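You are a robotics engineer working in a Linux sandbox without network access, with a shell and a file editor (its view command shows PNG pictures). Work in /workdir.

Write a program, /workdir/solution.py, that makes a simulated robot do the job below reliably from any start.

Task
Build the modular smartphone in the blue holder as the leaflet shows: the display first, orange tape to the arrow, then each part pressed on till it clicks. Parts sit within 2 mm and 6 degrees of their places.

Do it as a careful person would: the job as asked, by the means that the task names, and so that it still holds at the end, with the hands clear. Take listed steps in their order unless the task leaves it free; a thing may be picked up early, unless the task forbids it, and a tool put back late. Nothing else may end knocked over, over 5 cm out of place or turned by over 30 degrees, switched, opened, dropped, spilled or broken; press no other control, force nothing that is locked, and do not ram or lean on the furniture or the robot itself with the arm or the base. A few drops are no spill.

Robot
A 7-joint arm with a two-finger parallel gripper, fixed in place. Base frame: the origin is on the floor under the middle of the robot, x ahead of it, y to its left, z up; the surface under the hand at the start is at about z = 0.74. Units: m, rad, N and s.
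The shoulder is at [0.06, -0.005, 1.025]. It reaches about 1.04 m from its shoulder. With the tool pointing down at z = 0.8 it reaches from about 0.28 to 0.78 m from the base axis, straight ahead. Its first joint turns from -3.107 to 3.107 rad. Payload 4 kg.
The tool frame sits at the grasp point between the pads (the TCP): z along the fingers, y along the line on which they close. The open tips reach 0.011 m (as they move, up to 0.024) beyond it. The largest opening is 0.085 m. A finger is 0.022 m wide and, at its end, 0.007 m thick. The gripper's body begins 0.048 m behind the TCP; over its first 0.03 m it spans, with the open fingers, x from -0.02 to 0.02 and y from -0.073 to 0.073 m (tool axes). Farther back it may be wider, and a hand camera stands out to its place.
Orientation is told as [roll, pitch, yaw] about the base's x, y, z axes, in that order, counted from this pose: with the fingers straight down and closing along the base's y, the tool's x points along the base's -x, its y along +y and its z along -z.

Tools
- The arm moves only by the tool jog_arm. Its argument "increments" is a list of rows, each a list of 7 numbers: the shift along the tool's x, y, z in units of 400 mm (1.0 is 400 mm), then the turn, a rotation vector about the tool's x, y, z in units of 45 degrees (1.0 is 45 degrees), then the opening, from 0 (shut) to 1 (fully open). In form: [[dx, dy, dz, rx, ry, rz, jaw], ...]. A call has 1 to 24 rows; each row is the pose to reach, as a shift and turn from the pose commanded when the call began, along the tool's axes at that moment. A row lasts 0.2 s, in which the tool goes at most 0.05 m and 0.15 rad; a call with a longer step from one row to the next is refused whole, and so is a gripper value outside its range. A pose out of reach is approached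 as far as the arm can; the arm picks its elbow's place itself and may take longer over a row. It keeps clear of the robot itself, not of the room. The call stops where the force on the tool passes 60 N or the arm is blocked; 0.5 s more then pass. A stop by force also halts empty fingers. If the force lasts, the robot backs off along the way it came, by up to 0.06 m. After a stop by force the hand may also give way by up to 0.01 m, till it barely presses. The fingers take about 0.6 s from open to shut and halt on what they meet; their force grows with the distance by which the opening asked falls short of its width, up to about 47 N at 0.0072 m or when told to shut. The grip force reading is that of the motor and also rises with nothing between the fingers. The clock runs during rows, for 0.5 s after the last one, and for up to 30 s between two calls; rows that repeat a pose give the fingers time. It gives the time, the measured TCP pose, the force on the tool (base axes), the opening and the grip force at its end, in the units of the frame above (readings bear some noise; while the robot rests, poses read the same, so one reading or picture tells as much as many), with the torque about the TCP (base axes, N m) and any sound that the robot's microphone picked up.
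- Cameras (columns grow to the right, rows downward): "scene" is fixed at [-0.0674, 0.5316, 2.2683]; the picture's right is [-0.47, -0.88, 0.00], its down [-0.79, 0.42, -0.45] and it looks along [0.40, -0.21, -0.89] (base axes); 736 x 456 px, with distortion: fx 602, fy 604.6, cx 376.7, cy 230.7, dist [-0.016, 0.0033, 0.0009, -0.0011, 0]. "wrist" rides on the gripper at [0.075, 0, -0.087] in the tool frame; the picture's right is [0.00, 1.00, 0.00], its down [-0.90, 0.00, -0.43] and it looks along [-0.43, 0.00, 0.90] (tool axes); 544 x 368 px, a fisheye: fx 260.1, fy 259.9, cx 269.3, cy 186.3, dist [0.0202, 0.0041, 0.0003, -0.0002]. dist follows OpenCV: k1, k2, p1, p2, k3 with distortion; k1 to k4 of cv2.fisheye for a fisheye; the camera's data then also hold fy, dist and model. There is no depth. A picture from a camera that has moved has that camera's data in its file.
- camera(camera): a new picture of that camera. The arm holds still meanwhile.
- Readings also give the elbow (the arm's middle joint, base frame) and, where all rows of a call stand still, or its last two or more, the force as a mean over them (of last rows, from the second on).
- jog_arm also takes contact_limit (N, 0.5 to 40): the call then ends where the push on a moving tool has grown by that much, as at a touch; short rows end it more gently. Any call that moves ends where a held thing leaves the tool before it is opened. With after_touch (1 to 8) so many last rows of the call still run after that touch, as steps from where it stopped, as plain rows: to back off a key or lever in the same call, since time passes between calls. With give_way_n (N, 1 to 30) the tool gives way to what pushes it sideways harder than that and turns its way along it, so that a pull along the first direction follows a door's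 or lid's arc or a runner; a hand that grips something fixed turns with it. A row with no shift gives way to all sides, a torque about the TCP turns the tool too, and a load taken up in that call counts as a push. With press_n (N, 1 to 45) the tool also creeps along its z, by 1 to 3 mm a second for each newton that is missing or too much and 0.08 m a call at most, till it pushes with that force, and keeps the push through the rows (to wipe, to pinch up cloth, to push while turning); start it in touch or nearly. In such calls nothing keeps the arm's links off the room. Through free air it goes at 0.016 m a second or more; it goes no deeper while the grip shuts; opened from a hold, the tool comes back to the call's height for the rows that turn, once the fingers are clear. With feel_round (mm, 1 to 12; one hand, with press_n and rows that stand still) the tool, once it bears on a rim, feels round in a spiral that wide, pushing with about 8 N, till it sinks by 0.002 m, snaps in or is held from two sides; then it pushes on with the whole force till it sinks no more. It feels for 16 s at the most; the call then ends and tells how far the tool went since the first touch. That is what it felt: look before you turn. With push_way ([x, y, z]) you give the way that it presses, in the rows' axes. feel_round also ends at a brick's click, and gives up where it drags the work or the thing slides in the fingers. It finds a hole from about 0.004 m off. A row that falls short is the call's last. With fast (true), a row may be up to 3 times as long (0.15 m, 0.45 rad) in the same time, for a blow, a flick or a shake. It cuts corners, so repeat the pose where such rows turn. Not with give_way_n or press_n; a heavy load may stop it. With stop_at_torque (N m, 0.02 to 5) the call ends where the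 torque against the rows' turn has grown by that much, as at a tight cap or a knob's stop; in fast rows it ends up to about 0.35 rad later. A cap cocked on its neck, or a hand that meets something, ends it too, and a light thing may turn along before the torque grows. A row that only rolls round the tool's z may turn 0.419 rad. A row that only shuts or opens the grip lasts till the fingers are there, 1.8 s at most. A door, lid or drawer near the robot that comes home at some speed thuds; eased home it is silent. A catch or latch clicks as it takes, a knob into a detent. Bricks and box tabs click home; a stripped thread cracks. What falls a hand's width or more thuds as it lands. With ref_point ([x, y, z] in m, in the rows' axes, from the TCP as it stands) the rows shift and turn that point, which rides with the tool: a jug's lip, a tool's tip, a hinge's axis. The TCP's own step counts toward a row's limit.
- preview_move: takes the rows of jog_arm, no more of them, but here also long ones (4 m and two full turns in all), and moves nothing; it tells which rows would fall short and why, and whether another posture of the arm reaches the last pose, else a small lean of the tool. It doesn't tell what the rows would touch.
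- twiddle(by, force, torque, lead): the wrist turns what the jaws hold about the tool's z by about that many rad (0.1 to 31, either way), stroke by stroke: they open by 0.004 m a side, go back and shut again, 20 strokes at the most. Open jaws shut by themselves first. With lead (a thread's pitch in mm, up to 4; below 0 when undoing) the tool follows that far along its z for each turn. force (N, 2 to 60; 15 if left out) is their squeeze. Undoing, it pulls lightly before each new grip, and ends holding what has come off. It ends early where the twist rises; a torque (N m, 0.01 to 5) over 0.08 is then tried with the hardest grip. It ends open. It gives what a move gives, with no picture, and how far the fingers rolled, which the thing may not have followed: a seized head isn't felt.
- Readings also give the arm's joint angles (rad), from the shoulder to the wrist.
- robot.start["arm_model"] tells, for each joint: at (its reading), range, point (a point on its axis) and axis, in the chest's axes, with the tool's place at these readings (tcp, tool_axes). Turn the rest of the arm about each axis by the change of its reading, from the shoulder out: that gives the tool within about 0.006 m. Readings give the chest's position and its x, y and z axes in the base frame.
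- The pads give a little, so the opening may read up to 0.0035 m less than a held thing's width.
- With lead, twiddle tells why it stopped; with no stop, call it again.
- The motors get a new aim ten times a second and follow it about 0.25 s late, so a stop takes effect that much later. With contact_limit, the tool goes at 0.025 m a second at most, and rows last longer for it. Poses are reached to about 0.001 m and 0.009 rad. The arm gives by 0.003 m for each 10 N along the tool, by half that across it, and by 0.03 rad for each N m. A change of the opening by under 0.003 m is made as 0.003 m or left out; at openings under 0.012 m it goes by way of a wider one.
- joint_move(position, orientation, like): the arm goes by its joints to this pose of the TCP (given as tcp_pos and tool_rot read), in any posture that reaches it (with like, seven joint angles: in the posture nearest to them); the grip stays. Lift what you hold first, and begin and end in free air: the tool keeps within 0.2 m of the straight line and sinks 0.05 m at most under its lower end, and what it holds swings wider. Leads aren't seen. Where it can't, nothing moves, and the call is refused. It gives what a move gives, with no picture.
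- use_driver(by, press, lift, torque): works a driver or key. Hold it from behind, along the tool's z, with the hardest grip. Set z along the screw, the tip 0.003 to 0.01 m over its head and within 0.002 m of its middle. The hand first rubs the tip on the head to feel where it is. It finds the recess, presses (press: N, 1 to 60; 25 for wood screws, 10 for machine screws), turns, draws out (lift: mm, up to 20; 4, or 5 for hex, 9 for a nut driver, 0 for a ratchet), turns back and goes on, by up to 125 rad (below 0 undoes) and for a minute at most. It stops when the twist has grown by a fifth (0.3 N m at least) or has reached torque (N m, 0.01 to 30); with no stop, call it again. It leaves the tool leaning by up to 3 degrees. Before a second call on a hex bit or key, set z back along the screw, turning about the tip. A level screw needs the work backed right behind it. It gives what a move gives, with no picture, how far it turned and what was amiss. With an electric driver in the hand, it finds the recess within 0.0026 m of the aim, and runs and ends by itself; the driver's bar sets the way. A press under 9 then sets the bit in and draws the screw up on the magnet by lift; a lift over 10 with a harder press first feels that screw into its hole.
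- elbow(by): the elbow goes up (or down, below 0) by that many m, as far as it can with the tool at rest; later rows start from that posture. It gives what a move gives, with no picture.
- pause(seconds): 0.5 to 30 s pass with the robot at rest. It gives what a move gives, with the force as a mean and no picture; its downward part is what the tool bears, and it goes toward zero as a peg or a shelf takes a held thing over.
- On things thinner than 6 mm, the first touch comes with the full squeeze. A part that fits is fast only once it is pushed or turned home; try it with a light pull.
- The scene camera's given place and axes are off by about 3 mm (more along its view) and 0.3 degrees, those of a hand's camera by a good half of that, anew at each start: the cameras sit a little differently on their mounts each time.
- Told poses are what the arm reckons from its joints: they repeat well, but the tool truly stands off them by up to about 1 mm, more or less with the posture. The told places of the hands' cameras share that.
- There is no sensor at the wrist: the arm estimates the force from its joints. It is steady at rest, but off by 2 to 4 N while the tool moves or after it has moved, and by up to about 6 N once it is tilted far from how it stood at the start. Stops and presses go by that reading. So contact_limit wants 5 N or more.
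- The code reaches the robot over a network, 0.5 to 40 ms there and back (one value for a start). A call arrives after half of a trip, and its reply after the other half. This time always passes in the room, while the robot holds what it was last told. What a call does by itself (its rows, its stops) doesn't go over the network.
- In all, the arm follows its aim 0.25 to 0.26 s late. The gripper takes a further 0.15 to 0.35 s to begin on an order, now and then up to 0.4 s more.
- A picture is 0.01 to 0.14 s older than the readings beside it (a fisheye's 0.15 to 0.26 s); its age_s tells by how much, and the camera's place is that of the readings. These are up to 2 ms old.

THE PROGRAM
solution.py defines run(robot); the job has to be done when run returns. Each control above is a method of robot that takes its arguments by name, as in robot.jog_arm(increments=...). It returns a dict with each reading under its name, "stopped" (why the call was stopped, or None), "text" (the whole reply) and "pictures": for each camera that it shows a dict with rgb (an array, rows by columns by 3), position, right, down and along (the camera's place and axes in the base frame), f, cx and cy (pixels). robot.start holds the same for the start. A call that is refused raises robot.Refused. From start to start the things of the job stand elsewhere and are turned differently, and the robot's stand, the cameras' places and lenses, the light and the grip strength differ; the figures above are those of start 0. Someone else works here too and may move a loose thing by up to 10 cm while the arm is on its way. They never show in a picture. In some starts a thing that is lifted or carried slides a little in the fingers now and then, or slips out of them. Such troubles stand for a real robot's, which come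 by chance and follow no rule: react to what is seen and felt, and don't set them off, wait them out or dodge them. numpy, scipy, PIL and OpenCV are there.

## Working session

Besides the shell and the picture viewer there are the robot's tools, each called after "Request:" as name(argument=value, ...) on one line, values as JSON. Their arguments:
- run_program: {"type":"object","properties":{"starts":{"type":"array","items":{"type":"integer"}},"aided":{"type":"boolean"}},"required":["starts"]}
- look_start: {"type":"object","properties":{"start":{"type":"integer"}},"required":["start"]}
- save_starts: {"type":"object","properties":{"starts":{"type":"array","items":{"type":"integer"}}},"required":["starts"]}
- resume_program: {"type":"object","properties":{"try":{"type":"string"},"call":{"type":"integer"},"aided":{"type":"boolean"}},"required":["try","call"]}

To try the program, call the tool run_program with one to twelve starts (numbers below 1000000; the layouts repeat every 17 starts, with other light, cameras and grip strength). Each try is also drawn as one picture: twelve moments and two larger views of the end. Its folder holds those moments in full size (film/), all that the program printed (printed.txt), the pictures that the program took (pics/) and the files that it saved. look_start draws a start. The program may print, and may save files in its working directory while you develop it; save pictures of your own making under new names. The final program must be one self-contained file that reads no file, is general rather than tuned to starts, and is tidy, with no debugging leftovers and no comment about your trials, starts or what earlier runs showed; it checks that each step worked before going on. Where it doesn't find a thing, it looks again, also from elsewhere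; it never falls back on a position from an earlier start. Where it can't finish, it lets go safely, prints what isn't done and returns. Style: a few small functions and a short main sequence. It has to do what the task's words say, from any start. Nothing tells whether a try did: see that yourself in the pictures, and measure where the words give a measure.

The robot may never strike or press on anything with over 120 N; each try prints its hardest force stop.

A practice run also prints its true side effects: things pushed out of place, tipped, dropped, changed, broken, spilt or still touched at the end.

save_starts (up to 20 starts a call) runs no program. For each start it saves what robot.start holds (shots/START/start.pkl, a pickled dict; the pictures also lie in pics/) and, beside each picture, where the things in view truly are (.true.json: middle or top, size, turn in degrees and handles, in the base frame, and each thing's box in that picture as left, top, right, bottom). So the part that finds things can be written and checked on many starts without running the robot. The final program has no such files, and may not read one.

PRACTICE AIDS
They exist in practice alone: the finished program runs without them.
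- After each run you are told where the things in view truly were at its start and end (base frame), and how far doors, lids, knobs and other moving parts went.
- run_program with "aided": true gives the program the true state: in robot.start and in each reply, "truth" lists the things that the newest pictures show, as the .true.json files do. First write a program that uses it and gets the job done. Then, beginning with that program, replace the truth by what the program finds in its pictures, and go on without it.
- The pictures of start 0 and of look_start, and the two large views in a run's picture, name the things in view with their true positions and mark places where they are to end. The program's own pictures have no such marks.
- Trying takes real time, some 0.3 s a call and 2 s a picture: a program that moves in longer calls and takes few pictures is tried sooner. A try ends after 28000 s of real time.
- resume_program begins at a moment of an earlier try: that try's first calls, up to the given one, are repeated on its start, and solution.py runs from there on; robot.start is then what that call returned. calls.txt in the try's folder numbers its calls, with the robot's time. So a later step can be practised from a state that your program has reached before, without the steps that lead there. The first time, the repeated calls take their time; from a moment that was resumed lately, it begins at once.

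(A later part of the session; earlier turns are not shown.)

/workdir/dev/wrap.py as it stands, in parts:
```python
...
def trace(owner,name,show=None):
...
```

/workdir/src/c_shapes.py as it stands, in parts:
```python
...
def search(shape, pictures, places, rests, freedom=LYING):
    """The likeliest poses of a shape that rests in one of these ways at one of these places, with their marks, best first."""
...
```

Request:
run_program(starts=[32,33,34,35,36,37], aided=true)

```text
start 32: the program ran to its end; ended at 6247 s after 6311 calls; force stops 1, the hardest at 60 N; side effects: none; picture: runs/031_start32/film.png
truly, at the start (base frame, m): display module middle [0.414, 0.297, 0.753], turned -91.0 degrees; core frame middle [0.509, 0.295, 0.754], turned -91.0 degrees; speaker module middle [0.382, -0.085, 0.755], turned -94.0 degrees; charging port module middle [0.379, -0.137, 0.755], turned -94.0 degrees; vibration motor middle [0.375, -0.188, 0.755], turned -94.0 degrees; module bracket middle [0.546, -0.252, 0.754], turned -94.0 degrees; logic board middle [0.412, 0.183, 0.753], turned -91.0 degrees; processor shield middle [0.372, -0.24, 0.754], turned -94.0 degrees; radio shield middle [0.437, -0.088, 0.754], turned -94.0 degrees; sim holder middle [0.434, -0.14, 0.754], turned -94.0 degrees; wide camera middle [0.43, -0.192, 0.754], turned -94.0 degrees; zoom camera middle [0.427, -0.244, 0.754], turned -94.0 degrees; earpiece module middle [0.492, -0.092, 0.754], turned -94.0 degrees; slim battery middle [0.507, 0.181, 0.755], turned -91.0 degrees; charging coil middle [0.602, 0.18, 0.754], turned -91.0 degrees; teal back shell middle [0.604, 0.294, 0.755], turned -91.0 degrees
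truly, at the end (base frame, m): display module middle [0.535, 0.045, 0.757], turned -90.0 degrees; core frame middle [0.535, 0.045, 0.761], turned -90.0 degrees; wide camera middle [0.552, -0.011, 0.766], turned -90.0 degrees; teal back shell middle [0.535, 0.045, 0.766], turned -90.0 degrees; camera bezel middle [0.544, -0.01, 0.773], turned -90.0 degrees; lens ring middle [0.536, -0.011, 0.777], turned -142.0 degrees; lens ring middle [0.644, -0.095, 0.747], turned -58.0 degrees; module parts board middle [0.471, -0.169, 0.748], turned -94.0 degrees; phone leaflet middle [0.789, 0.045, 0.873], turned -90.0 degrees; housing parts board middle [0.508, 0.255, 0.749], turned -91.0 degrees; spares board middle [0.51, -0.425, 0.749], turned -90.0 degrees
Stopped: the second lens ring could not be fitted. Not fitted: second lens ring
calls 6311 clicks 17 last second lens ring real 7848 cpu 283

start 33: the program ran to its end; ended at 1146 s after 943 calls; force stops 1, the hardest at 60 N; side effects: none; picture: runs/031_start33/film.png
truly, at the start (base frame, m): display module middle [0.465, 0.447, 0.753], turned -90.0 degrees; core frame middle [0.56, 0.447, 0.754], turned -90.0 degrees; speaker module middle [0.474, 0.071, 0.755], turned -86.0 degrees; charging port module middle [0.477, 0.019, 0.755], turned -86.0 degrees; vibration motor middle [0.481, -0.033, 0.755], turned -86.0 degrees; module bracket middle [0.659, -0.074, 0.754], turned -86.0 degrees; logic board middle [0.465, 0.333, 0.753], turned -90.0 degrees; processor shield middle [0.484, -0.085, 0.754], turned -86.0 degrees; sim holder middle [0.532, 0.022, 0.754], turned -86.0 degrees; wide camera middle [0.536, -0.03, 0.754], turned -86.0 degrees; zoom camera middle [0.539, -0.082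, 0.754], turned -86.0 degrees; earpiece module middle [0.584, 0.078, 0.754], turned -86.0 degrees; slim battery middle [0.56, 0.333, 0.755], turned -90.0 degrees; charging coil middle [0.655, 0.333, 0.754], turned -90.0 degrees; teal back shell middle [0.655, 0.447, 0.755], turned -90.0 degrees; camera bezel middle [0.654, 0.004, 0.754], turned -86.0 degrees
truly, at the end (base frame, m): display module middle [0.585, 0.195, 0.757], turned -90.0 degrees; core frame middle [0.585, 0.195, 0.761], turned -90.0 degrees; module bracket middle [0.585, 0.249, 0.766], turned -90.0 degrees; logic board middle [0.585, 0.153, 0.763], turned -90.0 degrees; processor shield middle [0.6, 0.165, 0.766], turned -90.0 degrees; radio shield middle [0.583, 0.165, 0.766], turned -90.0 degrees; sim holder middle [0.568, 0.165, 0.766], turned -90.0 degrees; wide camera middle [0.536, -0.03, 0.754], turned -86.0 degrees; zoom camera middle [0.586, 0.14, 0.767], turned -145.0 degrees; earpiece module middle [0.569, 0.14, 0.766], turned -90.0 degrees; slim battery middle [0.56, 0.333, 0.755], turned -90.0 degrees; charging coil middle [0.655, 0.333, 0.754], turned -90.0 degrees; teal back shell middle [0.655, 0.447, 0.755], turned -90.0 degrees; camera bezel middle [0.654, 0.004, 0.754], turned -86.0 degrees; lens ring middle [0.478, 0.14, 0.742], turned -10.0 degrees; module parts board middle [0.574, -0.001, 0.748], turned -86.0 degrees
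Stopped: the zoom camera could not be fitted. Not fitted: zoom camera, wide camera, battery, charging coil, back shell, camera bezel, first lens ring, second lens ring
calls 943 clicks 10 last zoom camera real 960 cpu 151

start 34: the program ran to its end; ended at 2516 s after 1970 calls; force stops 0; side effects: none; picture: runs/031_start34/film.png
truly, at the start (base frame, m): display module middle [0.536, 0.43, 0.753], turned -88.0 degrees; core frame middle [0.631, 0.434, 0.754], turned -88.0 degrees; speaker module middle [0.6, 0.082, 0.755], turned -90.0 degrees; charging port module middle [0.6, 0.03, 0.755], turned -90.0 degrees; module bracket middle [0.776, -0.072, 0.754], turned -90.0 degrees; logic board middle [0.541, 0.316, 0.753], turned -88.0 degrees; processor shield middle [0.601, -0.074, 0.754], turned -90.0 degrees; sim holder middle [0.655, 0.031, 0.754], turned -90.0 degrees; wide camera middle [0.656, -0.021, 0.754], turned -90.0 degrees; earpiece module middle [0.71, 0.083, 0.754], turned -90.0 degrees; slim battery middle [0.636, 0.32, 0.755], turned -88.0 degrees; charging coil middle [0.731, 0.324, 0.754], turned -88.0 degrees; teal back shell middle [0.726, 0.437, 0.755], turned -88.0 degrees; camera bezel middle [0.776, 0.005, 0.754], turned -90.0 degrees; lens ring middle [0.506, 0.044, 0.742], turned -18.0 degrees
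truly, at the end (base frame, m): display module middle [0.685, 0.195, 0.757], turned -90.0 degrees; core frame middle [0.685, 0.195, 0.761], turned -90.0 degrees; teal back shell middle [0.685, 0.195, 0.766], turned -90.0 degrees; camera bezel middle [0.694, 0.14, 0.773], turned -89.0 degrees; lens ring middle [0.702, 0.14, 0.776], turned 2.0 degrees; lens ring middle [0.506, 0.044, 0.742], turned -18.0 degrees; direction pad middle [0.58, 0.595, 0.753], turned -90.0 degrees; orange stick module middle [0.58, 0.644, 0.754], turned -90.0 degrees; pink game button middle [0.635, 0.595, 0.753], turned -90.0 degrees; purple game button middle [0.635, 0.644, 0.753], turned -90.0 degrees; teal stick module middle [0.58, 0.693, 0.754], turned -90.0 degrees; teal thumb cap middle [0.69, 0.595, 0.751], turned -90.0 degrees; housing parts board middle [0.633, 0.394, 0.749], turned -88.0 degrees; yellow game button middle [0.635, 0.693, 0.753], turned -90.0 degrees; small menu button middle [0.69, 0.644, 0.753], turned -90.0 degrees; button parts board middle [0.66, 0.668, 0.742], turned -90.0 degrees
Stopped: the second lens ring was not found. Not fitted: second lens ring
calls 1970 clicks 18 last second lens ring real 2043 cpu 364

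start 35: the program ran to its end; ended at 2048 s after 1648 calls; force stops 0; side effects: none; picture: runs/031_start35/film.png
truly, at the start (base frame, m): display module middle [0.468, 0.382, 0.753], turned -89.0 degrees; core frame middle [0.563, 0.383, 0.754], turned -89.0 degrees; speaker module middle [0.458, 0.005, 0.755], turned -82.0 degrees; charging port module middle [0.465, -0.046, 0.755], turned -82.0 degrees; vibration motor middle [0.472, -0.098, 0.755], turned -82.0 degrees; module bracket middle [0.653, -0.125, 0.754], turned -82.0 degrees; logic board middle [0.47, 0.268, 0.753], turned -89.0 degrees; processor shield middle [0.48, -0.149, 0.754], turned -82.0 degrees; sim holder middle [0.52, -0.038, 0.754], turned -82.0 degrees; wide camera middle [0.527, -0.09, 0.754], turned -82.0 degrees; zoom camera middle [0.534, -0.141, 0.754], turned -82.0 degrees; earpiece module middle [0.567, 0.021, 0.754], turned -82.0 degrees; slim battery middle [0.565, 0.269, 0.755], turned -89.0 degrees; charging coil middle [0.66, 0.27, 0.754], turned -89.0 degrees; teal back shell middle [0.658, 0.384, 0.755], turned -89.0 degrees; camera bezel middle [0.642, -0.047, 0.754], turned -82.0 degrees
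truly, at the end (base frame, m): wide camera middle [0.602, 0.089, 0.766], turned -90.0 degrees; zoom camera middle [0.586, 0.089, 0.766], turned -90.0 degrees; teal back shell middle [0.585, 0.145, 0.766], turned -90.0 degrees; camera bezel middle [0.594, 0.09, 0.773], turned -90.0 degrees; lens ring middle [0.686, 0.085, 0.742], turned -94.0 degrees; lens ring middle [0.529, 0.156, 0.747], turned 26.0 degrees; housing parts board middle [0.563, 0.343, 0.749], turned -89.0 degrees; module parts board middle [0.563, -0.059, 0.748], turned -82.0 degrees; phone leaflet middle [0.836, 0.205, 0.873], turned -87.0 degrees; pink game button middle [0.535, 0.545, 0.753], turned -90.0 degrees; direction pad middle [0.48, 0.545, 0.753], turned -90.0 degrees; teal thumb cap middle [0.59, 0.545, 0.751], turned -90.0 degrees
Stopped: the first lens ring could not be fitted. Not fitted: first lens ring, second lens ring
calls 1648 clicks 16 last first lens ring real 1623 cpu 174

start 36: the program ran to its end; ended at 1347 s after 1121 calls; force stops 0; side effects: none; picture: runs/031_start36/film.png
truly, at the start (base frame, m): display module middle [0.557, 0.301, 0.753], turned -90.0 degrees; core frame middle [0.652, 0.3, 0.754], turned -90.0 degrees; speaker module middle [0.527, -0.106, 0.755], turned -90.0 degrees; charging port module middle [0.526, -0.158, 0.755], turned -90.0 degrees; vibration motor middle [0.526, -0.21, 0.755], turned -90.0 degrees; module bracket middle [0.701, -0.263, 0.754], turned -90.0 degrees; logic board middle [0.556, 0.187, 0.753], turned -90.0 degrees; processor shield middle [0.526, -0.262, 0.754], turned -90.0 degrees; radio shield middle [0.582, -0.106, 0.754], turned -90.0 degrees; sim holder middle [0.581, -0.158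, 0.754], turned -90.0 degrees; wide camera middle [0.581, -0.21, 0.754], turned -90.0 degrees; zoom camera middle [0.581, -0.262, 0.754], turned -90.0 degrees; earpiece module middle [0.637, -0.106, 0.754], turned -90.0 degrees; slim battery middle [0.651, 0.186, 0.755], turned -90.0 degrees; charging coil middle [0.746, 0.186, 0.754], turned -90.0 degrees; teal back shell middle [0.747, 0.3, 0.755], turned -90.0 degrees
truly, at the end (base frame, m): display module middle [0.685, 0.045, 0.757], turned -90.0 degrees; teal back shell middle [0.685, 0.045, 0.766], turned -90.0 degrees; camera bezel middle [0.694, -0.01, 0.773], turned -90.0 degrees; housing parts board middle [0.651, 0.26, 0.749], turned -90.0 degrees; phone leaflet middle [0.928, 0.101, 0.873], turned -91.0 degrees; module parts board middle [0.621, -0.184, 0.748], turned -90.0 degrees; teal thumb cap middle [0.69, 0.445, 0.751], turned -90.0 degrees; pink game button middle [0.635, 0.445, 0.753], turned -90.0 degrees; direction pad middle [0.58, 0.445, 0.753], turned -90.0 degrees; small menu button middle [0.69, 0.494, 0.753], turned -90.0 degrees; purple game button middle [0.635, 0.494, 0.753], turned -90.0 degrees; orange stick module middle [0.58, 0.494, 0.754], turned -90.0 degrees; button parts board middle [0.66, 0.518, 0.742], turned -90.0 degrees
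Stopped: the first lens ring was not found. Not fitted: first lens ring, second lens ring
calls 1121 clicks 16 last first lens ring real 1136 cpu 193

start 37: the program ran to its end; ended at 3881 s after 3806 calls; force stops 0; side effects: none; picture: runs/031_start37/film.png
truly, at the start (base frame, m): display module middle [0.475, 0.335, 0.753], turned -87.0 degrees; core frame middle [0.569, 0.34, 0.754], turned -87.0 degrees; speaker module middle [0.48, -0.057, 0.755], turned -89.0 degrees; charging port module middle [0.48, -0.109, 0.755], turned -89.0 degrees; vibration motor middle [0.481, -0.161, 0.755], turned -89.0 degrees; module bracket middle [0.657, -0.21, 0.754], turned -89.0 degrees; logic board middle [0.481, 0.221, 0.753], turned -87.0 degrees; processor shield middle [0.482, -0.213, 0.754], turned -89.0 degrees; radio shield middle [0.535, -0.056, 0.754], turned -89.0 degrees; sim holder middle [0.535, -0.108, 0.754], turned -89.0 degrees; wide camera middle [0.536, -0.16, 0.754], turned -89.0 degrees; zoom camera middle [0.537, -0.212, 0.754], turned -89.0 degrees; earpiece module middle [0.59, -0.055, 0.754], turned -89.0 degrees; slim battery middle [0.576, 0.226, 0.755], turned -87.0 degrees; charging coil middle [0.671, 0.232, 0.754], turned -87.0 degrees; teal back shell middle [0.664, 0.346, 0.755], turned -87.0 degrees
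truly, at the end (base frame, m): display module middle [0.585, 0.095, 0.757], turned -90.0 degrees; core frame middle [0.585, 0.095, 0.761], turned -90.0 degrees; teal back shell middle [0.585, 0.095, 0.766], turned -90.0 degrees; camera bezel middle [0.594, 0.04, 0.773], turned -90.0 degrees; lens ring middle [0.448, 0.06, 0.742], turned 125.0 degrees; lens ring middle [0.602, 0.039, 0.777], turned -34.0 degrees; module parts board middle [0.576, -0.133, 0.748], turned -89.0 degrees; phone leaflet middle [0.838, 0.109, 0.873], turned -91.0 degrees; housing parts board middle [0.572, 0.3, 0.749], turned -87.0 degrees; spares board middle [0.56, -0.375, 0.749], turned -90.0 degrees
Stopped: the first lens ring could not be fitted. Not fitted: first lens ring, second lens ring
calls 3806 clicks 16 last first lens ring real 4770 cpu 178
```

```bash
cd /workdir && cat > dev/sm.py <<'E'
# summary per part: attempts
import sys,glob,re
for d in sorted(glob.glob('/workdir/runs/'+sys.argv[1]+'*')):
    out=[]; 
    for blk in open(d+'/trace.txt').read().split('== ')[1:]:
        name=blk[:blk.index('#')].strip(); n=int(re.search(r'#(\d+)',blk)[1])
        ins=blk.count(' inspect '); tf=blk.count('take False'); cf=blk.count('carry False'); pl=blk.count(' plan '); asd=blk.count('ASIDE'); sv=blk.count('survey'); uw=blk.count('unwind'); pr=len(re.findall(r'press F(47|50)',blk)); f60=blk.count('60 N')
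        if pl>1 or ins>1+(name=='display') or sv or uw or pr>1 or f60: out.append('%s#%d(%s)'%(name.replace(' lens','').split()[0],n,' '.join('%s%d'%(k,v) for k,v in dict(ins=ins,plan=pl,tf=tf,cf=cf,aside=asd,surv=sv,unw=uw,hard=pr,F60=f60).items() if v)))
    print(d.split('/')[-1],' '.join(out))
E
python3 dev/sm.py 031; sed -n '/== zoom/,$p' runs/031_start33/trace.txt | cut -c1-190 | head -40
```

```text
031_start32 vibration#190(ins2 plan1 hard2 F601) speaker#298(ins3 plan2 cf1 hard1) radio#513(ins2 plan1 hard1) processor#578(ins2 plan1 hard2) zoom#694(ins2 plan1 hard1) first#992(ins31 plan2 tf1 aside1 surv3 hard1) second#1401(ins14 plan14 hard194)
031_start33 zoom#569(ins14 plan14 tf13 aside5 F601)
031_start34 module#289(ins3 plan3 tf1 aside1 hard1) SIM#441(ins2 plan2 aside1 hard1) radio#534(ins2 plan1 hard1) zoom#675(ins2 plan1 hard1) charging#812(ins2 plan1 hard1) camera#936(ins5 plan4 tf2 aside1 unw1 hard1) first#1101(ins33 plan2 tf1 aside1 surv4 unw6 hard2) second#1640(ins20 surv3 unw6)
031_start35 charging#219(ins2 plan1 hard2) logic#380(ins3 plan3 cf2 hard1) radio#521(ins2 plan1 hard1) zoom#674(ins2 plan1 hard1) first#967(ins24 plan14 tf1 aside14 unw3)
031_start36 radio#431(ins2 plan1 hard1) back#725(ins2 plan1 hard2) first#849(ins20 surv3)
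031_start37 radio#440(ins2 plan2 hard1) zoom#611(ins2 plan1 hard1) first#895(ins14 plan14 hard105)
== zoom camera #569 t=686
   inspect #569 at [538. -81. 750.] -> 0.84 [539.2 -80.8 754.7] y-85.6 t0 err [0.2 1.2 0.7] y0.4 (tilt 0)
   plan [539, -81, 777]@[0, 184] -> [586, 140, 788]@[0, 180] w12 
   take True e [0.1 0.2 0.2] w 11.9 F 32
   carry True w 11.9 F 25
    press F5 -> 3.1 | [-0.1 0.1 3.6]2 [-0.1 0.2 3.3]4 [-0.1 0.1 3.1]6 [-0.1 0.2 3.4]2
    press F12 -> 3.0 | [0.1 0.3 3.1]10 [0.1 0.3 3. ]13 [0.1 0.3 3. ]15 [-0.1 0.2 3.5]1
    rival_mark 0.00
   inspect #612 at [586. 140. 765.] -> 0.58 [586.1 140.5 767.3] y66.1 t0 err [0.1 0.5 0.3] y-0.9 (tilt 0)
   plan [586, 140, 790]@[0, 156] -> [586, 140, 788]@[0, 180] w12 
    press F5 -> 2.0 | [0.5 0.1 2.5]6 [0.5 0.1 2.4]8 [0.1 -1.2 2. ]8 [0.5 0. 2.8]2
   take False e [-0.1 -0.1  3.1] w 0.0 F 32
    rival_mark 0.00
   inspect #638 at [586. 140. 767.] -> 0.58 [586.  140.5 767. ] y65.3 t0 err [-0.   0.5 -0. ] y0.3 (tilt 0)
   plan [586, 140, 789]@[0, 155] -> [586, 140, 788]@[0, 180] w12 
    press F5 -> 2.7 | [0.5 0.4 2.8]5 [0.5 0.4 2.7]8 [0.2 0.3 2.9]3
   take False e [0.7 0.5 3.4] w 0.0 F 31
    rival_mark 0.00
   inspect #667 at [586. 140. 767.] -> 0.61 [586.1 140.  767.1] y-115.1 t0 err [0.1 0.  0.1] y-0.1 (tilt 0)
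   plan [586, 140, 791]@[17, 245] -> [475, 196, 767]@[17, 251] w11 ASIDE
    press F5 -> 2.7 | [-0.2 -0.3 2.8]7 [-0.1 -0.3 2.7]9 [-0.2 -0.3 2.8]6
     #684 install/take t=822 stopped in row 1: the force on the tool passed its limit at 60 N (the readings are from after the stop); the commanded pose is now the measured one  [584.4 140.3
   take False e [-1.5  0.9  3.9] w 8.9 F 0
    rival_mark 0.00
   inspect #686 at [586. 140. 767.] -> 0.64 [585.6 140.4 766.9] y34.3 t0 err [ 0.6  0.4 -0.1] y0.3 (tilt 0)
   plan [586, 140, 789]@[0, 124] -> [586, 140, 788]@[0, 180] w12 
    press F5 -> 3.1 | [0.2 -0.3 3.3]6 [0.2 -0.2 3.2]7 [0.3 -0.1 3.1]10 [0.2 -0.1 3.3]5
   take False e [0.  0.8 3.2] w 0.0 F 32
    rival_mark 0.00
   inspect #711 at [586. 140. 767.] -> 0.59 [585.6 140.3 767.1] y35.5 t0 err [0.6 0.3 0.1] y0.5 (tilt 0)
   plan [586, 140, 790]@[0, 125] -> [586, 140, 788]@[0, 180] w12 
    press F5 -> 2.6 | [-0.  0.3 2.7]4 [0.1 0.4 2.6]8 [-0.  0.3 2.8]3
   take False e [0.4 0.3 3.1] w 0.0 F 32
    rival_mark 0.00
   inspect #738 at [586. 140. 767.] -> 0.62 [585.5 140.5 766.9] y-141.2 t0 err [ 0.5  0.5 -0.1] y-0.2 (tilt 0)
   plan [585, 140, 789]@[0, 219] -> [475, 196, 765]@[0, 251] w11 ASIDE
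    press F5 -> 2.9 | [0.3 0.4 3.1]5 [0.2 0.5 3.1]6 [0.5 0.6 2.9]8 [0.3 0.5 3.2]3
   take False e [0.  0.2 3.8] w 0.0 F 32
    rival_mark 0.00
   inspect #762 at [585. 140. 767.] -> 0.63 [585.5 140.3 767. ] y38.1 t0 err [ 0.5  0.3 -0. ] y0.1 (tilt 0)
```

```bash
cd /workdir && for s in 34 35 36; do echo "--- $s"; sed -n '/== first lens/,$p' runs/031_start$s/trace.txt | grep -v "press F5\|rival" | cut -c1-170 | awk '/press F47/{n++; if(n%12!=1) next} {print}' | head -34; done
```

```text
--- 34
== first lens ring #1101 t=1363
   inspect #1101 at [632. 373. 749.] -> 0.00 
   inspect #1110 at [710. 320. 757.] -> 0.00 
   inspect #1119 at [714. 342. 756.] -> 0.00 
   inspect #1128 at [661. 540. 756.] -> 0.24 [643.6 543.9 742.5] y-95.9 t66 err [137.6 499.9   0.5] y-77.9 (tilt 0)
   inspect #1137 at [757. 540. 755.] -> 0.20 [774.5 543.  736.8] y98.6 t113 err [268.5 499.   -5.2] y-63.4 (tilt 0)
   inspect #1146 at [489. 538. 763.] -> 0.16 [504.6 541.1 742.2] y-11.0 t60 err [ -1.4 497.1   0.2] y7.0 (tilt 0)
   survey 
   inspect #1185 at [618. 542. 753.] -> 0.22 [639.6 543.  740.8] y-89.2 t65 err [133.6 499.   -1.2] y-71.2 (tilt 0)
   inspect #1194 at [815. 542. 756.] -> 0.41 [831.2 541.2 733.8] y9.1 t111 err [325.2 497.2  -8.2] y27.1 (tilt 0)
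   inspect #1203 at [831. 542. 756.] -> 0.17 [846.7 543.8 741.5] y137.5 t66 err [340.7 499.8  -0.5] y-24.5 (tilt 0)
   inspect #1212 at [795. 541. 755.] -> 0.16 [801.5 544.2 742.6] y-91.1 t63 err [295.5 500.2   0.6] y-73.1 (tilt 0)
   inspect #1221 at [774. 541. 763.] -> 0.18 [771.  542.7 743.2] y-178.5 t88 err [265.  498.7   1.2] y19.5 (tilt 0)
   inspect #1230 at [831. 541. 734.] -> 0.17 [847.5 543.8 741.8] y-1.6 t65 err [341.5 499.8  -0.2] y16.4 (tilt 0)
   survey 
   inspect #1269 at [717. 284. 754.] -> 0.33 [734.6 270.6 740.2] y93.0 t90 err [228.6 226.6  -1.8] y-69.0 (tilt 0)
   inspect #1278 at [688. 151. 754.] -> 0.28 [702.8 140.3 769.3] y157.5 t90 err [-21.2 271.3  27.3] y-25.5 (tilt 0)
   inspect #1287 at [688. 129. 755.] -> 0.28 [670.2 125.1 743. ] y12.4 t90 err [-53.8 256.1   1. ] y9.4 (tilt 0)
   inspect #1296 at [706. 155. 748.] -> 0.42 [718.8 141.1 745.7] y-90.6 t112 err [212.8  97.1   3.7] y-72.6 (tilt 0)
    unwind #1316
    unwind #1326
    unwind #1336
   inspect #1305 at [693. 645. 747.] -> 0.30 [689.6 647.1 745.8] y47.5 t130 err [183.6 603.1   3.8] y65.5 (tilt 0)
   inspect #1343 at [719. 141. 746.] -> 0.42 [717.6 139.5 744.3] y92.1 t115 err [211.6  95.5   2.3] y-69.9 (tilt 0)
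   plan [722, 139, 761]@[0, 178] -> [570, 185, 763]@[57, 246] w14 ASIDE
     #1357 install/take t=1704 stopped in row 3: the force on the tool changed by as much as was asked; the commanded pose now lies on the row's line, as far along as the
   take False e [ 2.5  1.1 31.5] w 22.0 F 0
   inspect #1359 at [718. 139. 744.] -> 0.39 [718.4 141.7 746.4] y-159.6 t147 err [212.4  97.7   4.4] y38.4 (tilt 0)
   inspect #1368 at [722. 240. 757.] -> 0.37 [735.2 230.  741.1] y91.8 t90 err [229.2 186.   -0.9] y-70.2 (tilt 0)
   inspect #1377 at [719. 145. 751.] -> 0.30 [734.  148.1 736.6] y92.2 t90 err [228.  104.1  -5.4] y-69.8 (tilt 0)
   inspect #1386 at [739. 127. 754.] -> 0.33 [716.5 142.5 742.4] y95.2 t118 err [210.5  98.5   0.4] y-66.8 (tilt 0)
   inspect #1395 at [748. 171. 775.] -> 0.39 [738.3 173.1 748.1] y89.9 t115 err [232.3 129.1   6.1] y-72.1 (tilt 0)
   inspect #1404 at [739. 227. 751.] -> 0.39 [735.3 246.7 744.3] y-35.2 t68 err [229.3 202.7   2.3] y-17.2 (tilt 0)
   survey 
--- 35
== first lens ring #967 t=1120
   inspect #967 at [542. 437. 754.] -> 0.00 
   inspect #976 at [541. 384. 745.] -> 0.00 
   inspect #985 at [553. 327. 743.] -> 0.00 
   inspect #994 at [513. 106. 746.] -> 0.71 [514.8 106.  742.7] y2.6 t180 err [-1.2  1.   0.7] y16.6 (tilt 180)
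   plan [503, 113, 763]@[57, 150] -> [453, 155, 765]@[-47, 335] w14 ASIDE
   take True e [-0.3  0.4 -0.9] w 12.8 F 42
   carry True w 12.8 F 42
   press F4 -> -0.2 | [0. 0.1 2.2]2 [0. -0.1 1. ]3 [0.1 0.1 -0.2]3 [0.1 -0. -0.1]3
   inspect #1029 at [474. 145. 756.] -> 0.60 [477.2 151.6 747.1] y67.0 t91 err [-0.8  0.6  0.1] y-0.0 (tilt 90)
   plan [470, 155, 762]@[0, 336] -> [470, 137, 763]@[57, 245] w14 ASIDE
   take True e [0.  1.2 1.8] w 13.3 F 39
   carry True w 13.3 F 39
   press F4 -> -0.8 | [-0.7 0.5 2.7]3 [0. -0.6 0.7]4 [0.4 0.6 -0.8]4 [0.4 0.6 -0.8]3
    unwind #1076
   inspect #1076 at [474. 145. 748.] -> 0.69 [473.7 145.6 742.6] y153.8 t180 err [-1.3  0.6  0.6] y7.8 (tilt 180)
   plan [462, 153, 763]@[57, 150] -> [453, 155, 765]@[-47, 335] w14 ASIDE
   take True e [ 0.1 -0.  -0.7] w 13.6 F 40
   carry True w 13.6 F 39
   press F4 -> -0.3 | [-0.3 -0.2 2. ]3 [-0.2 -0.4 1.3]4 [0.3 0.1 -0.3]3 [0.3 0.1 -0.2]3
   inspect #1117 at [474. 145. 756.] -> 0.71 [490.9 138.3 742.7] y-11.6 t180 
   plan [484, 126, 763]@[57, 240] -> [453, 155, 765]@[-47, 335] w14 ASIDE
   take True e [ 0.9 -0.2 -1. ] w 13.6 F 40
   carry True w 13.6 F 39
   press F4 -> -0.3 | [-0.1 -0.2 2. ]3 [0.5 -0.1 0.6]2 [0.5 0.3 -0.3]3 [0.4 0.3 -0.3]3
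   inspect #1165 at [474. 145. 756.] -> 0.71 [484.1 139.7 742.9] y31.5 t180 
   plan [477, 128, 764]@[57, 240] -> [453, 155, 765]@[-47, 335] w14 ASIDE
   take True e [ 0.4  0.3 -1.1] w 13.3 F 40
   carry True w 12.8 F 37
   press F4 -> -0.2 | [-0.3 0.6 1.6]1 [0. -0.4 0.7]2 [0.7 0.4 -0.2]3 [0.3 0.4 -0.2]2
   inspect #1211 at [474. 145. 756.] -> 0.50 [477.  151.2 746.5] y49.2 t90 err [-1.   0.2 -0.5] y-5.8 (tilt 82)
   plan [471, 156, 764]@[0, 319] -> [469, 136, 763]@[57, 245] w14 ASIDE
   take True e [0.1 0.2 0.7] w 13.3 F 40
   carry True w 13.3 F 40
--- 36
== first lens ring #849 t=1016
   inspect #849 at [ 528. -131.  792.] -> 0.00 
   inspect #858 at [527. -83. 790.] -> 0.00 
   inspect #867 at [539. 388. 753.] -> 0.28 [523.2 390.8 737.8] y-0.2 t116 
   inspect #876 at [680. 329. 753.] -> 0.00 
   inspect #885 at [765. 388. 755.] -> 0.16 [762.6 393.2 743. ] y176.9 t112 err [195.6 408.2   1. ] y6.9 (tilt 0)
   survey 
   inspect #924 at [553. 391. 756.] -> 0.23 [533.7 392.4 735.9] y179.1 t89 
   inspect #933 at [532. 391. 755.] -> 0.15 [554.3 392.8 743.7] y-3.0 t61 
   inspect #942 at [580. 391. 770.] -> 0.15 [581.4 392.8 743.4] y70.5 t62 
   inspect #951 at [638. 390. 756.] -> 0.16 [647.2 392.5 743.4] y4.7 t63 err [ 80.2 407.5   1.4] y14.7 (tilt 0)
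   inspect #960 at [820. 390. 755.] -> 0.17 [841.1 390.5 737.4] y2.0 t73 
   survey 
   inspect #999 at [687.  -1. 753.] -> 0.30 [700.9 -11.8 768.6] y123.8 t90 err [133.9   3.2  26.6] y-46.2 (tilt 0)
   inspect #1008 at [435.  92. 753.] -> 0.12 [436.8 110.2 755.3] y-179.2 t113 err [-130.2  125.2   13.3] y10.8 (tilt 0)
   inspect #1017 at [687. -23. 755.] -> 0.29 [685.5 -14.3 775.3] y4.6 t0 err [118.5   0.7  33.3] y14.6 (tilt 0)
   inspect #1026 at [693. 491. 751.] -> 0.34 [691.5 492.5 752.7] y-57.3 t82 
   inspect #1035 at [704.  -2. 754.] -> 0.32 [719.8 -13.1 756. ] y-173.1 t0 err [152.8   1.9  14. ] y16.9 (tilt 0)
   survey 
   inspect #1074 at [607. 388. 753.] -> 0.15 [605.5 391.4 741.3] y3.8 t63 err [ 38.5 406.4  -0.7] y13.8 (tilt 0)
   inspect #1083 at [548. 387. 758.] -> 0.16 [560.1 391.9 742. ] y-133.0 t63 
   inspect #1092 at [ 830. -118.  760.] -> 0.15 [ 846.5 -107.2  750.7] y-179.6 t90 err [-83.5  45.8   8.7] y56.4 (tilt 0)
   inspect #1101 at [644. 388. 753.] -> 0.22 [662.2 391.1 734.6] y180.0 t90 err [ 95.2 406.1  -7.4] y10.0 (tilt 0)
   inspect #1110 at [707. 107. 744.] -> 0.38 [719.8 100.5 749.1] y126.7 t111 
```

```bash
cd /workdir && for s in 32 34 35 36 37; do for p in "radio" "zoom"; do sed -n "/== $p/,/== [^${p:0:1}]/p" runs/031_start$s/trace.txt | grep "take\|carry\|press \|snap" | cut -c1-130 | sed "s/^ */$s $p /" ; done; done | head -64
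```

```text
32 radio take True e [ 0.3 -0.   0.1] w 12.1 F 41
32 radio carry True w 12.1 F 42
32 radio press F5 -> 3.3 | [1.1 0.1 3.9]1 [1. 0.1 3.6]4 [0.8 0.1 3.3]6 [-0.2 -0.1 3.8]2
32 radio press F12 -> 2.2 | [-0.3 0.  2.4]9 [-0. -0.1 2.2]12 [-0.1 -0.4 2.2]14 [-0.1 -0.5 2.5]3
32 radio press F6 -> 1.1 | [-0.2 0.2 1.5]0 [0. 0.3 1.2]4 [-0.1 0.1 1.1]6 [-0.3 0.1 1.3]3
32 radio #576 install/press_home/press t=675  snap [533.2  14.9 791.6] [-2.8, 1.9, 7.4]
32 radio press F50 -> -0.1 | [-0.1 0.2 -0.1]7 [-0.1 0.2 0. ]3
32 zoom take True e [-0.1 -0.4  0.2] w 12.1 F 43
32 zoom carry True w 12.1 F 43
32 zoom press F5 -> 3.7 | [0.4 -0.4 4.3]2 [0.2 -0.2 3.8]4 [0.2 -0.2 3.7]6 [-0.2 0.1 3.9]0
32 zoom press F12 -> 2.1 | [0. -0.2 2.2]9 [0.1 -0.2 2.1]11 [0. -0.1 2.1]13 [0.1 -0.2 2.4]3
32 zoom press F6 -> 1.1 | [0.3 -0.2 1.3]5 [-0.1 -0.2 1.2]6 [-0.2 -0.2 1.1]8 [-0.1 -0.1 1.3]3
32 zoom #763 install/press_home/press t=894  snap [536.  -11.5 791.6] [-0.7, -0.3, 13.1]
32 zoom press F50 -> -0.1 | [0.3 -0.1 1.1]8 [-0.3 -0.6 -0.1]13 [-0.3 -0.6 0.1]3
34 radio take True e [-0.1  0.  -0. ] w 12.1 F 32
34 radio carry True w 12.1 F 32
34 radio press F5 -> 4.4 | [-0.2 -0.6 5.5]1 [-0.6 0.4 4.6]4 [-0.4 0.5 4.4]5 [-0.3 0.6 4.5]4
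34 radio press F12 -> 1.5 | [-0.2 -0.3 1.8]15 [0.3 -0.3 1.5]15 [0.4 -0.1 1.5]18 [0.7 0.3 3. ]7
34 radio press F6 -> 1.2 | [1.2 0.5 1.6]2 [0.8 0.6 1.5]4 [0.4 0.6 1.2]5 [0.5 0.6 1.5]2
34 radio #600 install/press_home/press t=744  snap [683.4 165.2 792. ] [1.0, -1.3, 12.9]
34 radio press F50 -> 0.1 | [1.1 0.6 1.3]7 [0.6 0.3 0.1]12 [0.4 0.2 0.6]4
34 zoom take True e [0.2 0.3 0.3] w 12.1 F 32
34 zoom carry True w 12.1 F 32
34 zoom press F5 -> 3.3 | [-0.2 -0.1 4. ]0 [0.3 -0.  3.6]2 [0.1 -0.  3.3]4 [0.1 0.1 3.4]1
34 zoom press F12 -> 1.0 | [-0.  0.4 2.2]11 [0.1 0.2 2. ]13 [-0.  0.2 1. ]14 [0.1 0.6 2.5]3
34 zoom #731 install/press_home/press t=908  snap [685.5 139.4 792.2] [0.7, -1.2, 7.6]
34 zoom press F6 -> 0.3 | [0.2 0.4 1.7]4 [-0.2 0.1 1.4]7 [-0.2 0.1 0.3]7 [-0.3 -0.  0.5]2
34 zoom #738 install/press_home/press t=915  snap [685.  139.5 790.7] [0.4, 0.2, 34.9]
34 zoom press F50 -> -1.2 | [-0.4 -0.5 -0.7]23 [-0.3 -0.4 -0.8]29 [-0.7 0.2 -1.2]34 [0.1 -0.2 -0.5]2
35 radio take True e [ 0.1 -0.4 -0.3] w 12.1 F 36
35 radio carry True w 12.1 F 36
35 radio press F5 -> 3.8 | [0. 0.2 4.2]1 [0.2 -0.  4.1]3 [0.2 -0.1 3.8]4 [0. -0.2 4.1]0
35 radio press F12 -> 2.4 | [0.3 -0.4 2.5]11 [0.2 -0.3 2.5]12 [0.2 -0.3 2.4]15 [0.2 -0.1 2.8]0
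35 radio press F6 -> 1.0 | [0.4 -0.1 1.3]2 [0.1 -0.  1.3]3 [-0.1 -0.1 1. ]6 [-0.1 -0.2 1.3]0
35 radio #587 install/press_home/press t=683  snap [583.2 114.9 792.1] [-1.6, -2.5, 11.3]
35 radio press F50 -> -0.0 | [0.2 0.1 1. ]5 [0.4 -0.2 -0. ]11 [0.5 -0.1 0.2]2
35 zoom take True e [ 0.4 -0.3 -0.1] w 12.1 F 33
35 zoom carry True w 12.1 F 33
35 zoom press F5 -> 3.1 | [0.3 -0.1 3.6]2 [0.4 -0.1 3.4]4 [0.2 0.1 3.1]5 [-0.2 0.4 3.8]0
35 zoom press F12 -> 2.2 | [-0.1 0.3 2.5]9 [-0.1 0.4 2.3]10 [-0.1 0.4 2.2]14 [-0.2 0.4 2.5]2
35 zoom press F6 -> 0.7 | [0.3 -0.  0.9]5 [0.3 -0.1 0.8]7 [0.1 -0.  0.7]8 [0.1 -0.  1. ]2
35 zoom #733 install/press_home/press t=859  snap [585.8  89.2 792.1] [-1.3, -0.8, 12.9]
35 zoom press F50 -> -0.0 | [0.4 -0.  0.8]7 [-0. -0.3 -0. ]12 [0.1 -0.3 0.3]0
36 radio take True e [ 0.2  0.  -0.4] w 11.9 F 43
36 radio carry True w 11.9 F 43
36 radio press F5 -> 4.0 | [-0.2 -0.9 4.6]1 [-0.  0.4 4.2]3 [-0.  0.4 4. ]5 [-0.1 0.4 4.4]2
36 radio press F12 -> 2.6 | [0.2 0.2 3.1]12 [0.1 -0.1 2.7]12 [0.1 -0.1 2.6]15 [0.2 -0.1 2.8]1
36 radio press F6 -> 0.6 | [0.4 -0.2 0.7]6 [0.1 -0.  0.7]6 [-0.2 -0.  0.6]8 [-0.3 -0.1 1. ]1
36 radio #489 install/press_home/press t=573  snap [683.   14.4 791.5] [-2.1, -0.7, 11.2]
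36 radio press F50 -> -0.4 | [0.5 -0.  0.7]6 [0.2 -0.3 -0.4]11 [-0. -0.2 -0.1]0
36 zoom take True e [-0.2 -0.   0.5] w 11.9 F 44
36 zoom carry True w 11.9 F 44
36 zoom press F5 -> 2.7 | [0.2 -0.2 3.2]2 [0.2 -0.2 3. ]4 [0.2 -0.2 2.7]6 [-0.1 -0.1 2.9]1
36 zoom #601 install/put_in/press t=715  snap [686.3 -10.9 789.2] [-0.3, 1.5, 28.7]
36 zoom press F47 -> 1.1 | [0.6 0.3 1.6]17 [0.6 0.1 1.4]22 [0.7 -0.  1.1]28 [0.8 -0.  1.3]2
37 radio take True e [-0.4 -0.3  0.3] w 12.0 F 42
37 radio carry True w 12.0 F 42
37 radio press F5 -> 3.7 | [0.5 0.1 4.4]2 [0.4 0. 4. ]3 [0.4 0. 3.7]6 [0.1 -0.1 4.1]2
37 radio press F12 -> 1.9 | [0.2 -0.3 3.3]11 [-0.1 -0.2 3.1]12 [0.2 -0.3 1.9]14 [-0. -0.4 3.3]6
37 radio press F5 -> -2.0 | [-0.2 0. -0.9]0 [0.3 -0.1 -1.9]3 [0.3 -0.2 -2. ]4 [0.1 -0.2 -1.9]2
37 radio take True e [ 0.2  0.  -1.6] w 12.0 F 43
37 radio carry True w 12.0 F 43
37 radio press F5 -> 1.0 | [0.3 0.3 1.4]0 [0.4 0.2 1. ]3 [0.4 0.1 1. ]4 [-0.1 -0.2 1.3]0
37 radio #523 install/put_in/press t=615  snap [583.   64.9 787.8] [-1.1, -1.2, 28.6]
```

```bash
cd /workdir && grep calibrate runs/031_start3[27]/trace.txt; sed -n '/== first lens/,$p' runs/031_start37/trace.txt | grep -v "rival" | cut -c1-150 | head -36; sed -n '/== first lens/,$p' runs/031_start37/trace.txt | grep "inspect\|take" | cut -c1-130 | sed -n 3,16p
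```

```text
runs/031_start32/trace.txt:  calibrate [536.3  44.4 755.4] y-90.0 t0 mount [-0.9 -0.1 -0.8] [-0.47, -0.09, -0.1]
runs/031_start37/trace.txt:  calibrate [583.7  95.2 755.8] y-90.0 t0 mount [ 0.1 -0.6 -3.9] [0.05, -0.09, -0.21]
== first lens ring #895 t=1059
   inspect #895 at [516. -82. 742.] -> 0.61 [514.2 -81.7 748. ] y104.4 t0 err [-0.8  0.3  1. ] y-5.6 (tilt 0)
   plan [514, -82, 771]@[0, 300] -> [601, 40, 798]@[0, 180] w14 
    press F5 -> -1.2 | [-0.2 -0.4 -0.7]0 [0.5 -0.2 -1.2]2 [0.4 -0.1 -1.2]6 [0.3 0.3 -1.1]0
   take True e [ 0.3  0.3 -1.3] w 13.2 F 35
   carry True w 13.6 F 35
    press F5 -> 0.8 | [0.6 0. 1.2]1 [0. 0. 1.1]2 [-0.3 0.  0.8]5 [-0.7 0.  1.2]0
    press F47 -> -1.0 | [-0.4 0.1 -0.3]28 [-0.4 0.1 -0.5]31 [-0.4 -0.1 -1. ]35 [-0.5 0.1 -0.1]0
   inspect #948 at [601.  40. 776.] -> 0.60 [600.1  39.7 777.5] y-179.5 t0 err [-0.9  0.7  0.5] y13.5 (tilt 0)
    press F6 -> 1.2 | [0.2 0.5 1.3]3 [0.1 0.4 1.2]5 [0.1 0.4 1.2]7 [0.1 0.4 1.5]0
    press F50 -> 0.4 | [0.2 0.5 0.4]47 [0.2 0.5 0.4]49 [0.2 0.5 0.4]50 [0.2 0.3 1.3]2
   plan [600, 40, 800]@[0, 180] -> [601, 40, 798]@[0, 180] w14 
    press F5 -> -3.4 | [-0.1 -0.1 -1.4]0 [-0.5 0.8 -2.4]0 [-0.1 -0.4 -3.4]1 [-0.1 -0.4 -3.3]1
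   take True e [ 0.2 -0.2 -0.5] w 13.2 F 35
   carry True w 13.2 F 36
    press F5 -> 0.7 | [0. 0. 0.8]3 [-0.1 0.  0.8]4 [-0.1 0.  0.7]6 [-0.1 0.  0.9]0
    press F47 -> -1.1 | [0.3 0. -1. ]43 [0.2 0. -1. ]45 [0.2 0. -1.1]49 [0.  0. -0.3]1
   inspect #1029 at [601.  40. 776.] -> 0.59 [601.1  39.6 778. ] y-1.3 t0 err [-0.9  0.6  1. ] y11.7 (tilt 0)
    press F6 -> 1.2 | [0.5 0.3 1.2]4 [0.3 0.2 1.2]6 [0.2 0.2 1.2]7 [-0.3 0.  1.6]0
    press F50 -> 0.5 | [0.1 0. 0.4]47 [-0.  0.  0.4]49 [-0.1 -0.2 0.5]51 [0.6 0.4 1.3]2
   plan [601, 40, 801]@[0, 180] -> [601, 40, 798]@[0, 180] w14 
    press F5 -> -3.4 | [-0.1 -0.  0.1]0 [-0.1 -0.1 -1. ]1 [0.2 0.1 -3.4]0 [0.2 0.1 -3.2]0
   take True e [ 0.2  0.2 -0.8] w 13.6 F 35
   carry True w 13.6 F 35
    press F5 -> 1.4 | [0. 0. 1.5]3 [0. -0.1 1.5]4 [0.1 0. 1.4]7 [0.1 0. 1.6]1
    press F47 -> -0.9 | [0.2 -0.2 -0.8]44 [0.3 -0.3 -0.9]48 [0.3 -0.3 -0.9]48 [0.2 -0.3 -0.1]0
    press F5 -> -0.3 | [0.4 -0. -0.2]3 [0.3 -0.1 -0.3]5 [0.2 -0.1 -0.3]6 [0.1 -0.  0. ]0
    press F47 -> -1.1 | [0. -0.1 -1. ]39 [-0.1 -0.1 -1. ]42 [0. -0. -1.1]44 [0. -0. -0.4]2
   inspect #1131 at [601.  40. 776.] -> 0.58 [600.9  39.5 777.7] y4.6 t0 err [-1.1  0.5  0.7] y25.6 (tilt 0)
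    press F6 -> 1.2 | [0.3 -0.1 1.3]3 [0.2 -0.1 1.2]5 [0.1 -0.1 1.2]6 [-0.2 -0.3 1.6]1
    press F50 -> 0.4 | [0.1 -0.3 0.5]47 [0.1 -0.3 0.4]49 [0.3 -0.3 0.4]52 [0.4 -0.4 1.4]2
   plan [601, 40, 800]@[0, 180] -> [601, 40, 798]@[0, 180] w14 
    press F5 -> -2.8 | [-0.2 -0.4 0.6]0 [-0.4 -0.3 -0.6]0 [-0.2 0.3 -2.8]0 [-0.1 0.3 -2.6]0
   take True e [-0.2  0.8 -0.5] w 13.6 F 34
   carry True w 13.6 F 34
    press F5 -> 1.3 | [0.2 0.2 1.4]1 [0.3 0.2 1.3]4 [0.4 0.3 1.3]5 [-0.3 0.5 2.1]0
   inspect #948 at [601.  40. 776.] -> 0.60 [600.1  39.7 777.5] y-179.5 t0 err [-0.9  0.7  0.5] y13.5 (tilt 0)
   take True e [ 0.2 -0.2 -0.5] w 13.2 F 35
   inspect #1029 at [601.  40. 776.] -> 0.59 [601.1  39.6 778. ] y-1.3 t0 err [-0.9  0.6  1. ] y11.7 (tilt 0)
   take True e [ 0.2  0.2 -0.8] w 13.6 F 35
   inspect #1131 at [601.  40. 776.] -> 0.58 [600.9  39.5 777.7] y4.6 t0 err [-1.1  0.5  0.7] y25.6 (tilt 0)
   take True e [-0.2  0.8 -0.5] w 13.6 F 34
   inspect #1222 at [601.  40. 776.] -> 0.57 [601.5  39.8 778.4] y75.4 t0 err [-0.5  0.8  1.4] y-86.6 (tilt 0)
   take True e [ 0.5 -0.3  0.5] w 13.6 F 34
   inspect #2209 at [601.  40. 776.] -> 0.56 [601.2  39.9 777.8] y129.9 t0 err [-0.8  0.9  0.8] y-45.1 (tilt 0)
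   take True e [ 0.5  0.3 -0.3] w 13.6 F 36
   inspect #2283 at [601.  40. 776.] -> 0.59 [600.7  39.6 777.7] y3.8 t0 err [-1.3  0.6  0.7] y9.8 (tilt 0)
   take True e [ 0.3  0.3 -0.5] w 13.6 F 36
   inspect #2377 at [601.  40. 776.] -> 0.59 [601.3  39.6 777.8] y84.5 t0 err [-0.7  0.6  0.8] y-78.5 (tilt 0)
   take True e [-0.4 -0.  -0.6] w 13.6 F 35
```

```bash
cd /workdir && sed -n '/== second lens/,$p' runs/031_start32/trace.txt | grep -v "rival\|F5 " | cut -c1-150 | head -20; sed -n '/== second lens/,$p' runs/031_start32/trace.txt | grep "inspect" | cut -c1-130 | sed -n 2,8p; echo; sed -n '/== first lens/,/== second/p' runs/031_start32/trace.txt | tail -8| cut -c1-150; grep "snap\|==" runs/031_start34/trace.txt | cut -c1-110 | sed -n 9,26p
```

```text
== second lens ring #1401 t=1641
   inspect #1401 at [637.  12. 746.] -> 0.55 [639.   13.  742.1] y98.3 t0 err [ 1.  -1.   0.1] y-16.7 (tilt 0)
   plan [639, 13, 765]@[0, 270] -> [537, -11, 798]@[0, 180] w14 
   take True e [-0.  -0.1 -0.7] w 13.3 F 34
   carry True w 13.3 F 34
    press F47 -> -1.0 | [0.2 0.1 -0.8]30 [0.1 0.1 -0.9]34 [0.  0.1 -1. ]38 [0.2 0.3 -0.4]2
   inspect #1447 at [537. -11. 775.] -> 0.61 [537.9 -11.  777.1] y-176.7 t0 err [ 0.9 -1.   0.1] y-20.7 (tilt 0)
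    press F6 -> 1.2 | [0.3 -0.  1.4]1 [0.1 -0.  1.3]3 [0.2 -0.1 1.2]5 [0.1 -0.  1.5]0
    press F50 -> 0.6 | [0.2 0.4 0.5]47 [0.2 0.4 0.5]49 [-0.2 0.3 0.6]53 [0.1 0.4 1.2]3
   plan [538, -11, 800]@[0, 180] -> [537, -11, 798]@[0, 180] w14 
   take True e [-0.3  0.1 -0.6] w 13.7 F 33
   carry True w 13.7 F 34
    press F47 -> -1.1 | [-0.1 -0.1 -0.7]22 [-0.1 -0.1 -0.9]29 [-0.1 -0.2 -1.1]34 [-0. -0. -0.5]1
   inspect #1526 at [537. -11. 775.] -> 0.61 [537.4 -11.3 777.1] y141.5 t0 err [ 1.4 -0.3  0.1] y-63.5 (tilt 0)
    press F6 -> 1.2 | [0.3 0.2 1.4]1 [0.3 0.2 1.3]4 [0.3 0.2 1.2]5 [0.1 0.3 1.5]0
    press F50 -> 0.5 | [0.2 -0.  0.6]47 [0.2 0.1 0.6]49 [0.2 0.1 0.5]52 [0.5 0.3 1.4]2
   plan [537, -11, 800]@[0, 180] -> [537, -11, 798]@[0, 180] w14 
   take True e [ 0.1  0.4 -1.3] w 13.3 F 34
   carry True w 13.3 F 34
    press F47 -> -0.5 | [-0.1 -0.3 -0.5]43 [0. -0.3 -0.5]45 [0. -0.3 -0.5]49 [0.3 -0.2 0.2]3
   inspect #1447 at [537. -11. 775.] -> 0.61 [537.9 -11.  777.1] y-176.7 t0 err [ 0.9 -1.   0.1] y-20.7 (tilt 0)
   inspect #1526 at [537. -11. 775.] -> 0.61 [537.4 -11.3 777.1] y141.5 t0 err [ 1.4 -0.3  0.1] y-63.5 (tilt 0)
   inspect #2565 at [537. -11. 775.] -> 0.62 [538.  -11.1 777.1] y5.2 t0 err [ 1.  -0.1  0.1] y-41.8 (tilt 0)
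   inspect #2638 at [537. -11. 775.] -> 0.58 [537.5 -11.2 777.1] y-21.6 t0 err [ 1.5 -0.2  0.1] y-70.6 (tilt 0)
   inspect #3660 at [537. -11. 775.] -> 0.61 [537.7 -11.1 776.9] y5.1 t0 err [ 0.7 -0.1 -0.1] y-75.9 (tilt 0)
   inspect #3741 at [537. -11. 775.] -> 0.59 [537.5 -11.3 777.1] y90.7 t0 err [ 1.5 -0.3  0.1] y8.7 (tilt 0)
   inspect #4756 at [537. -11. 775.] -> 0.61 [537.8 -11.  777. ] y88.0 t0 err [ 0.8 -0.   0. ] y-10.0 (tilt 0)

    press F5 -> -0.2 | [0.2 0.1 -0.1]-1 [0.4 -0.1 -0.3]2 [0.4 -0.2 -0.2]3 [-0.1 -0.2 -0. ]-1
   take True e [ 0.   0.  -0.4] w 13.7 F 41
   carry True w 13.7 F 42
    press F5 -> 1.2 | [0.1 0.2 1.6]0 [0.3 0.2 1.3]1 [0.2 0.2 1.2]5 [-0.2 0.3 2.1]0
     #1398 install/put_in/press t=1638  snap [552.8 -10.9 796.9] [1.0, 0.1, 26.5]
     #1399 install/put_in/press t=1639  pop [552.3 -11.  798.3] [0.4, 1.3, 2.8]
    press F47 -> -1.1 | [0.2 0.2 0.8]16 [0.2 0.2 0.3]22 [0.5 0.1 -1.1]26 [0. -0.  0.3]2
== second lens ring #1401 t=1641
     #286 install/put_in/press t=342  snap [700.7 248.6 787. ] [0.3, -0.9, 22.5]
== module bracket #289 t=345
     #380 install/put_in/press t=478  snap [685.3 248.6 788.2] [-0.1, -3.5, 17.6]
== logic board #383 t=482
     #439 put_in/press_home/press t=542  snap [684.9 151.9 787.1] [1.5, -2.7, 32.4]
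== SIM holder #441 t=544
     #531 install/put_in/press t=669  snap [667.4 165.2 788.2] [0.3, -1.6, 12.1]
== radio shield #534 t=673
     #600 install/press_home/press t=744  snap [683.4 165.2 792. ] [1.0, -1.3, 12.9]
== processor shield #602 t=746
     #635 install/put_in/press t=793  snap [699.6 165.  788.6] [0.0, -0.7, 6.2]
== earpiece #638 t=796
     #672 install/put_in/press t=840  snap [669.6 139.5 787.7] [-2.2, -1.7, 12.8]
== zoom camera #675 t=844
     #731 install/press_home/press t=908  snap [685.5 139.4 792.2] [0.7, -1.2, 7.6]
     #738 install/press_home/press t=915  snap [685.  139.5 790.7] [0.4, 0.2, 34.9]
== wide camera #740 t=917
     #771 install/put_in/press t=952  snap [702.  139.6 787.2] [0.0, -0.8, 8.1]
```

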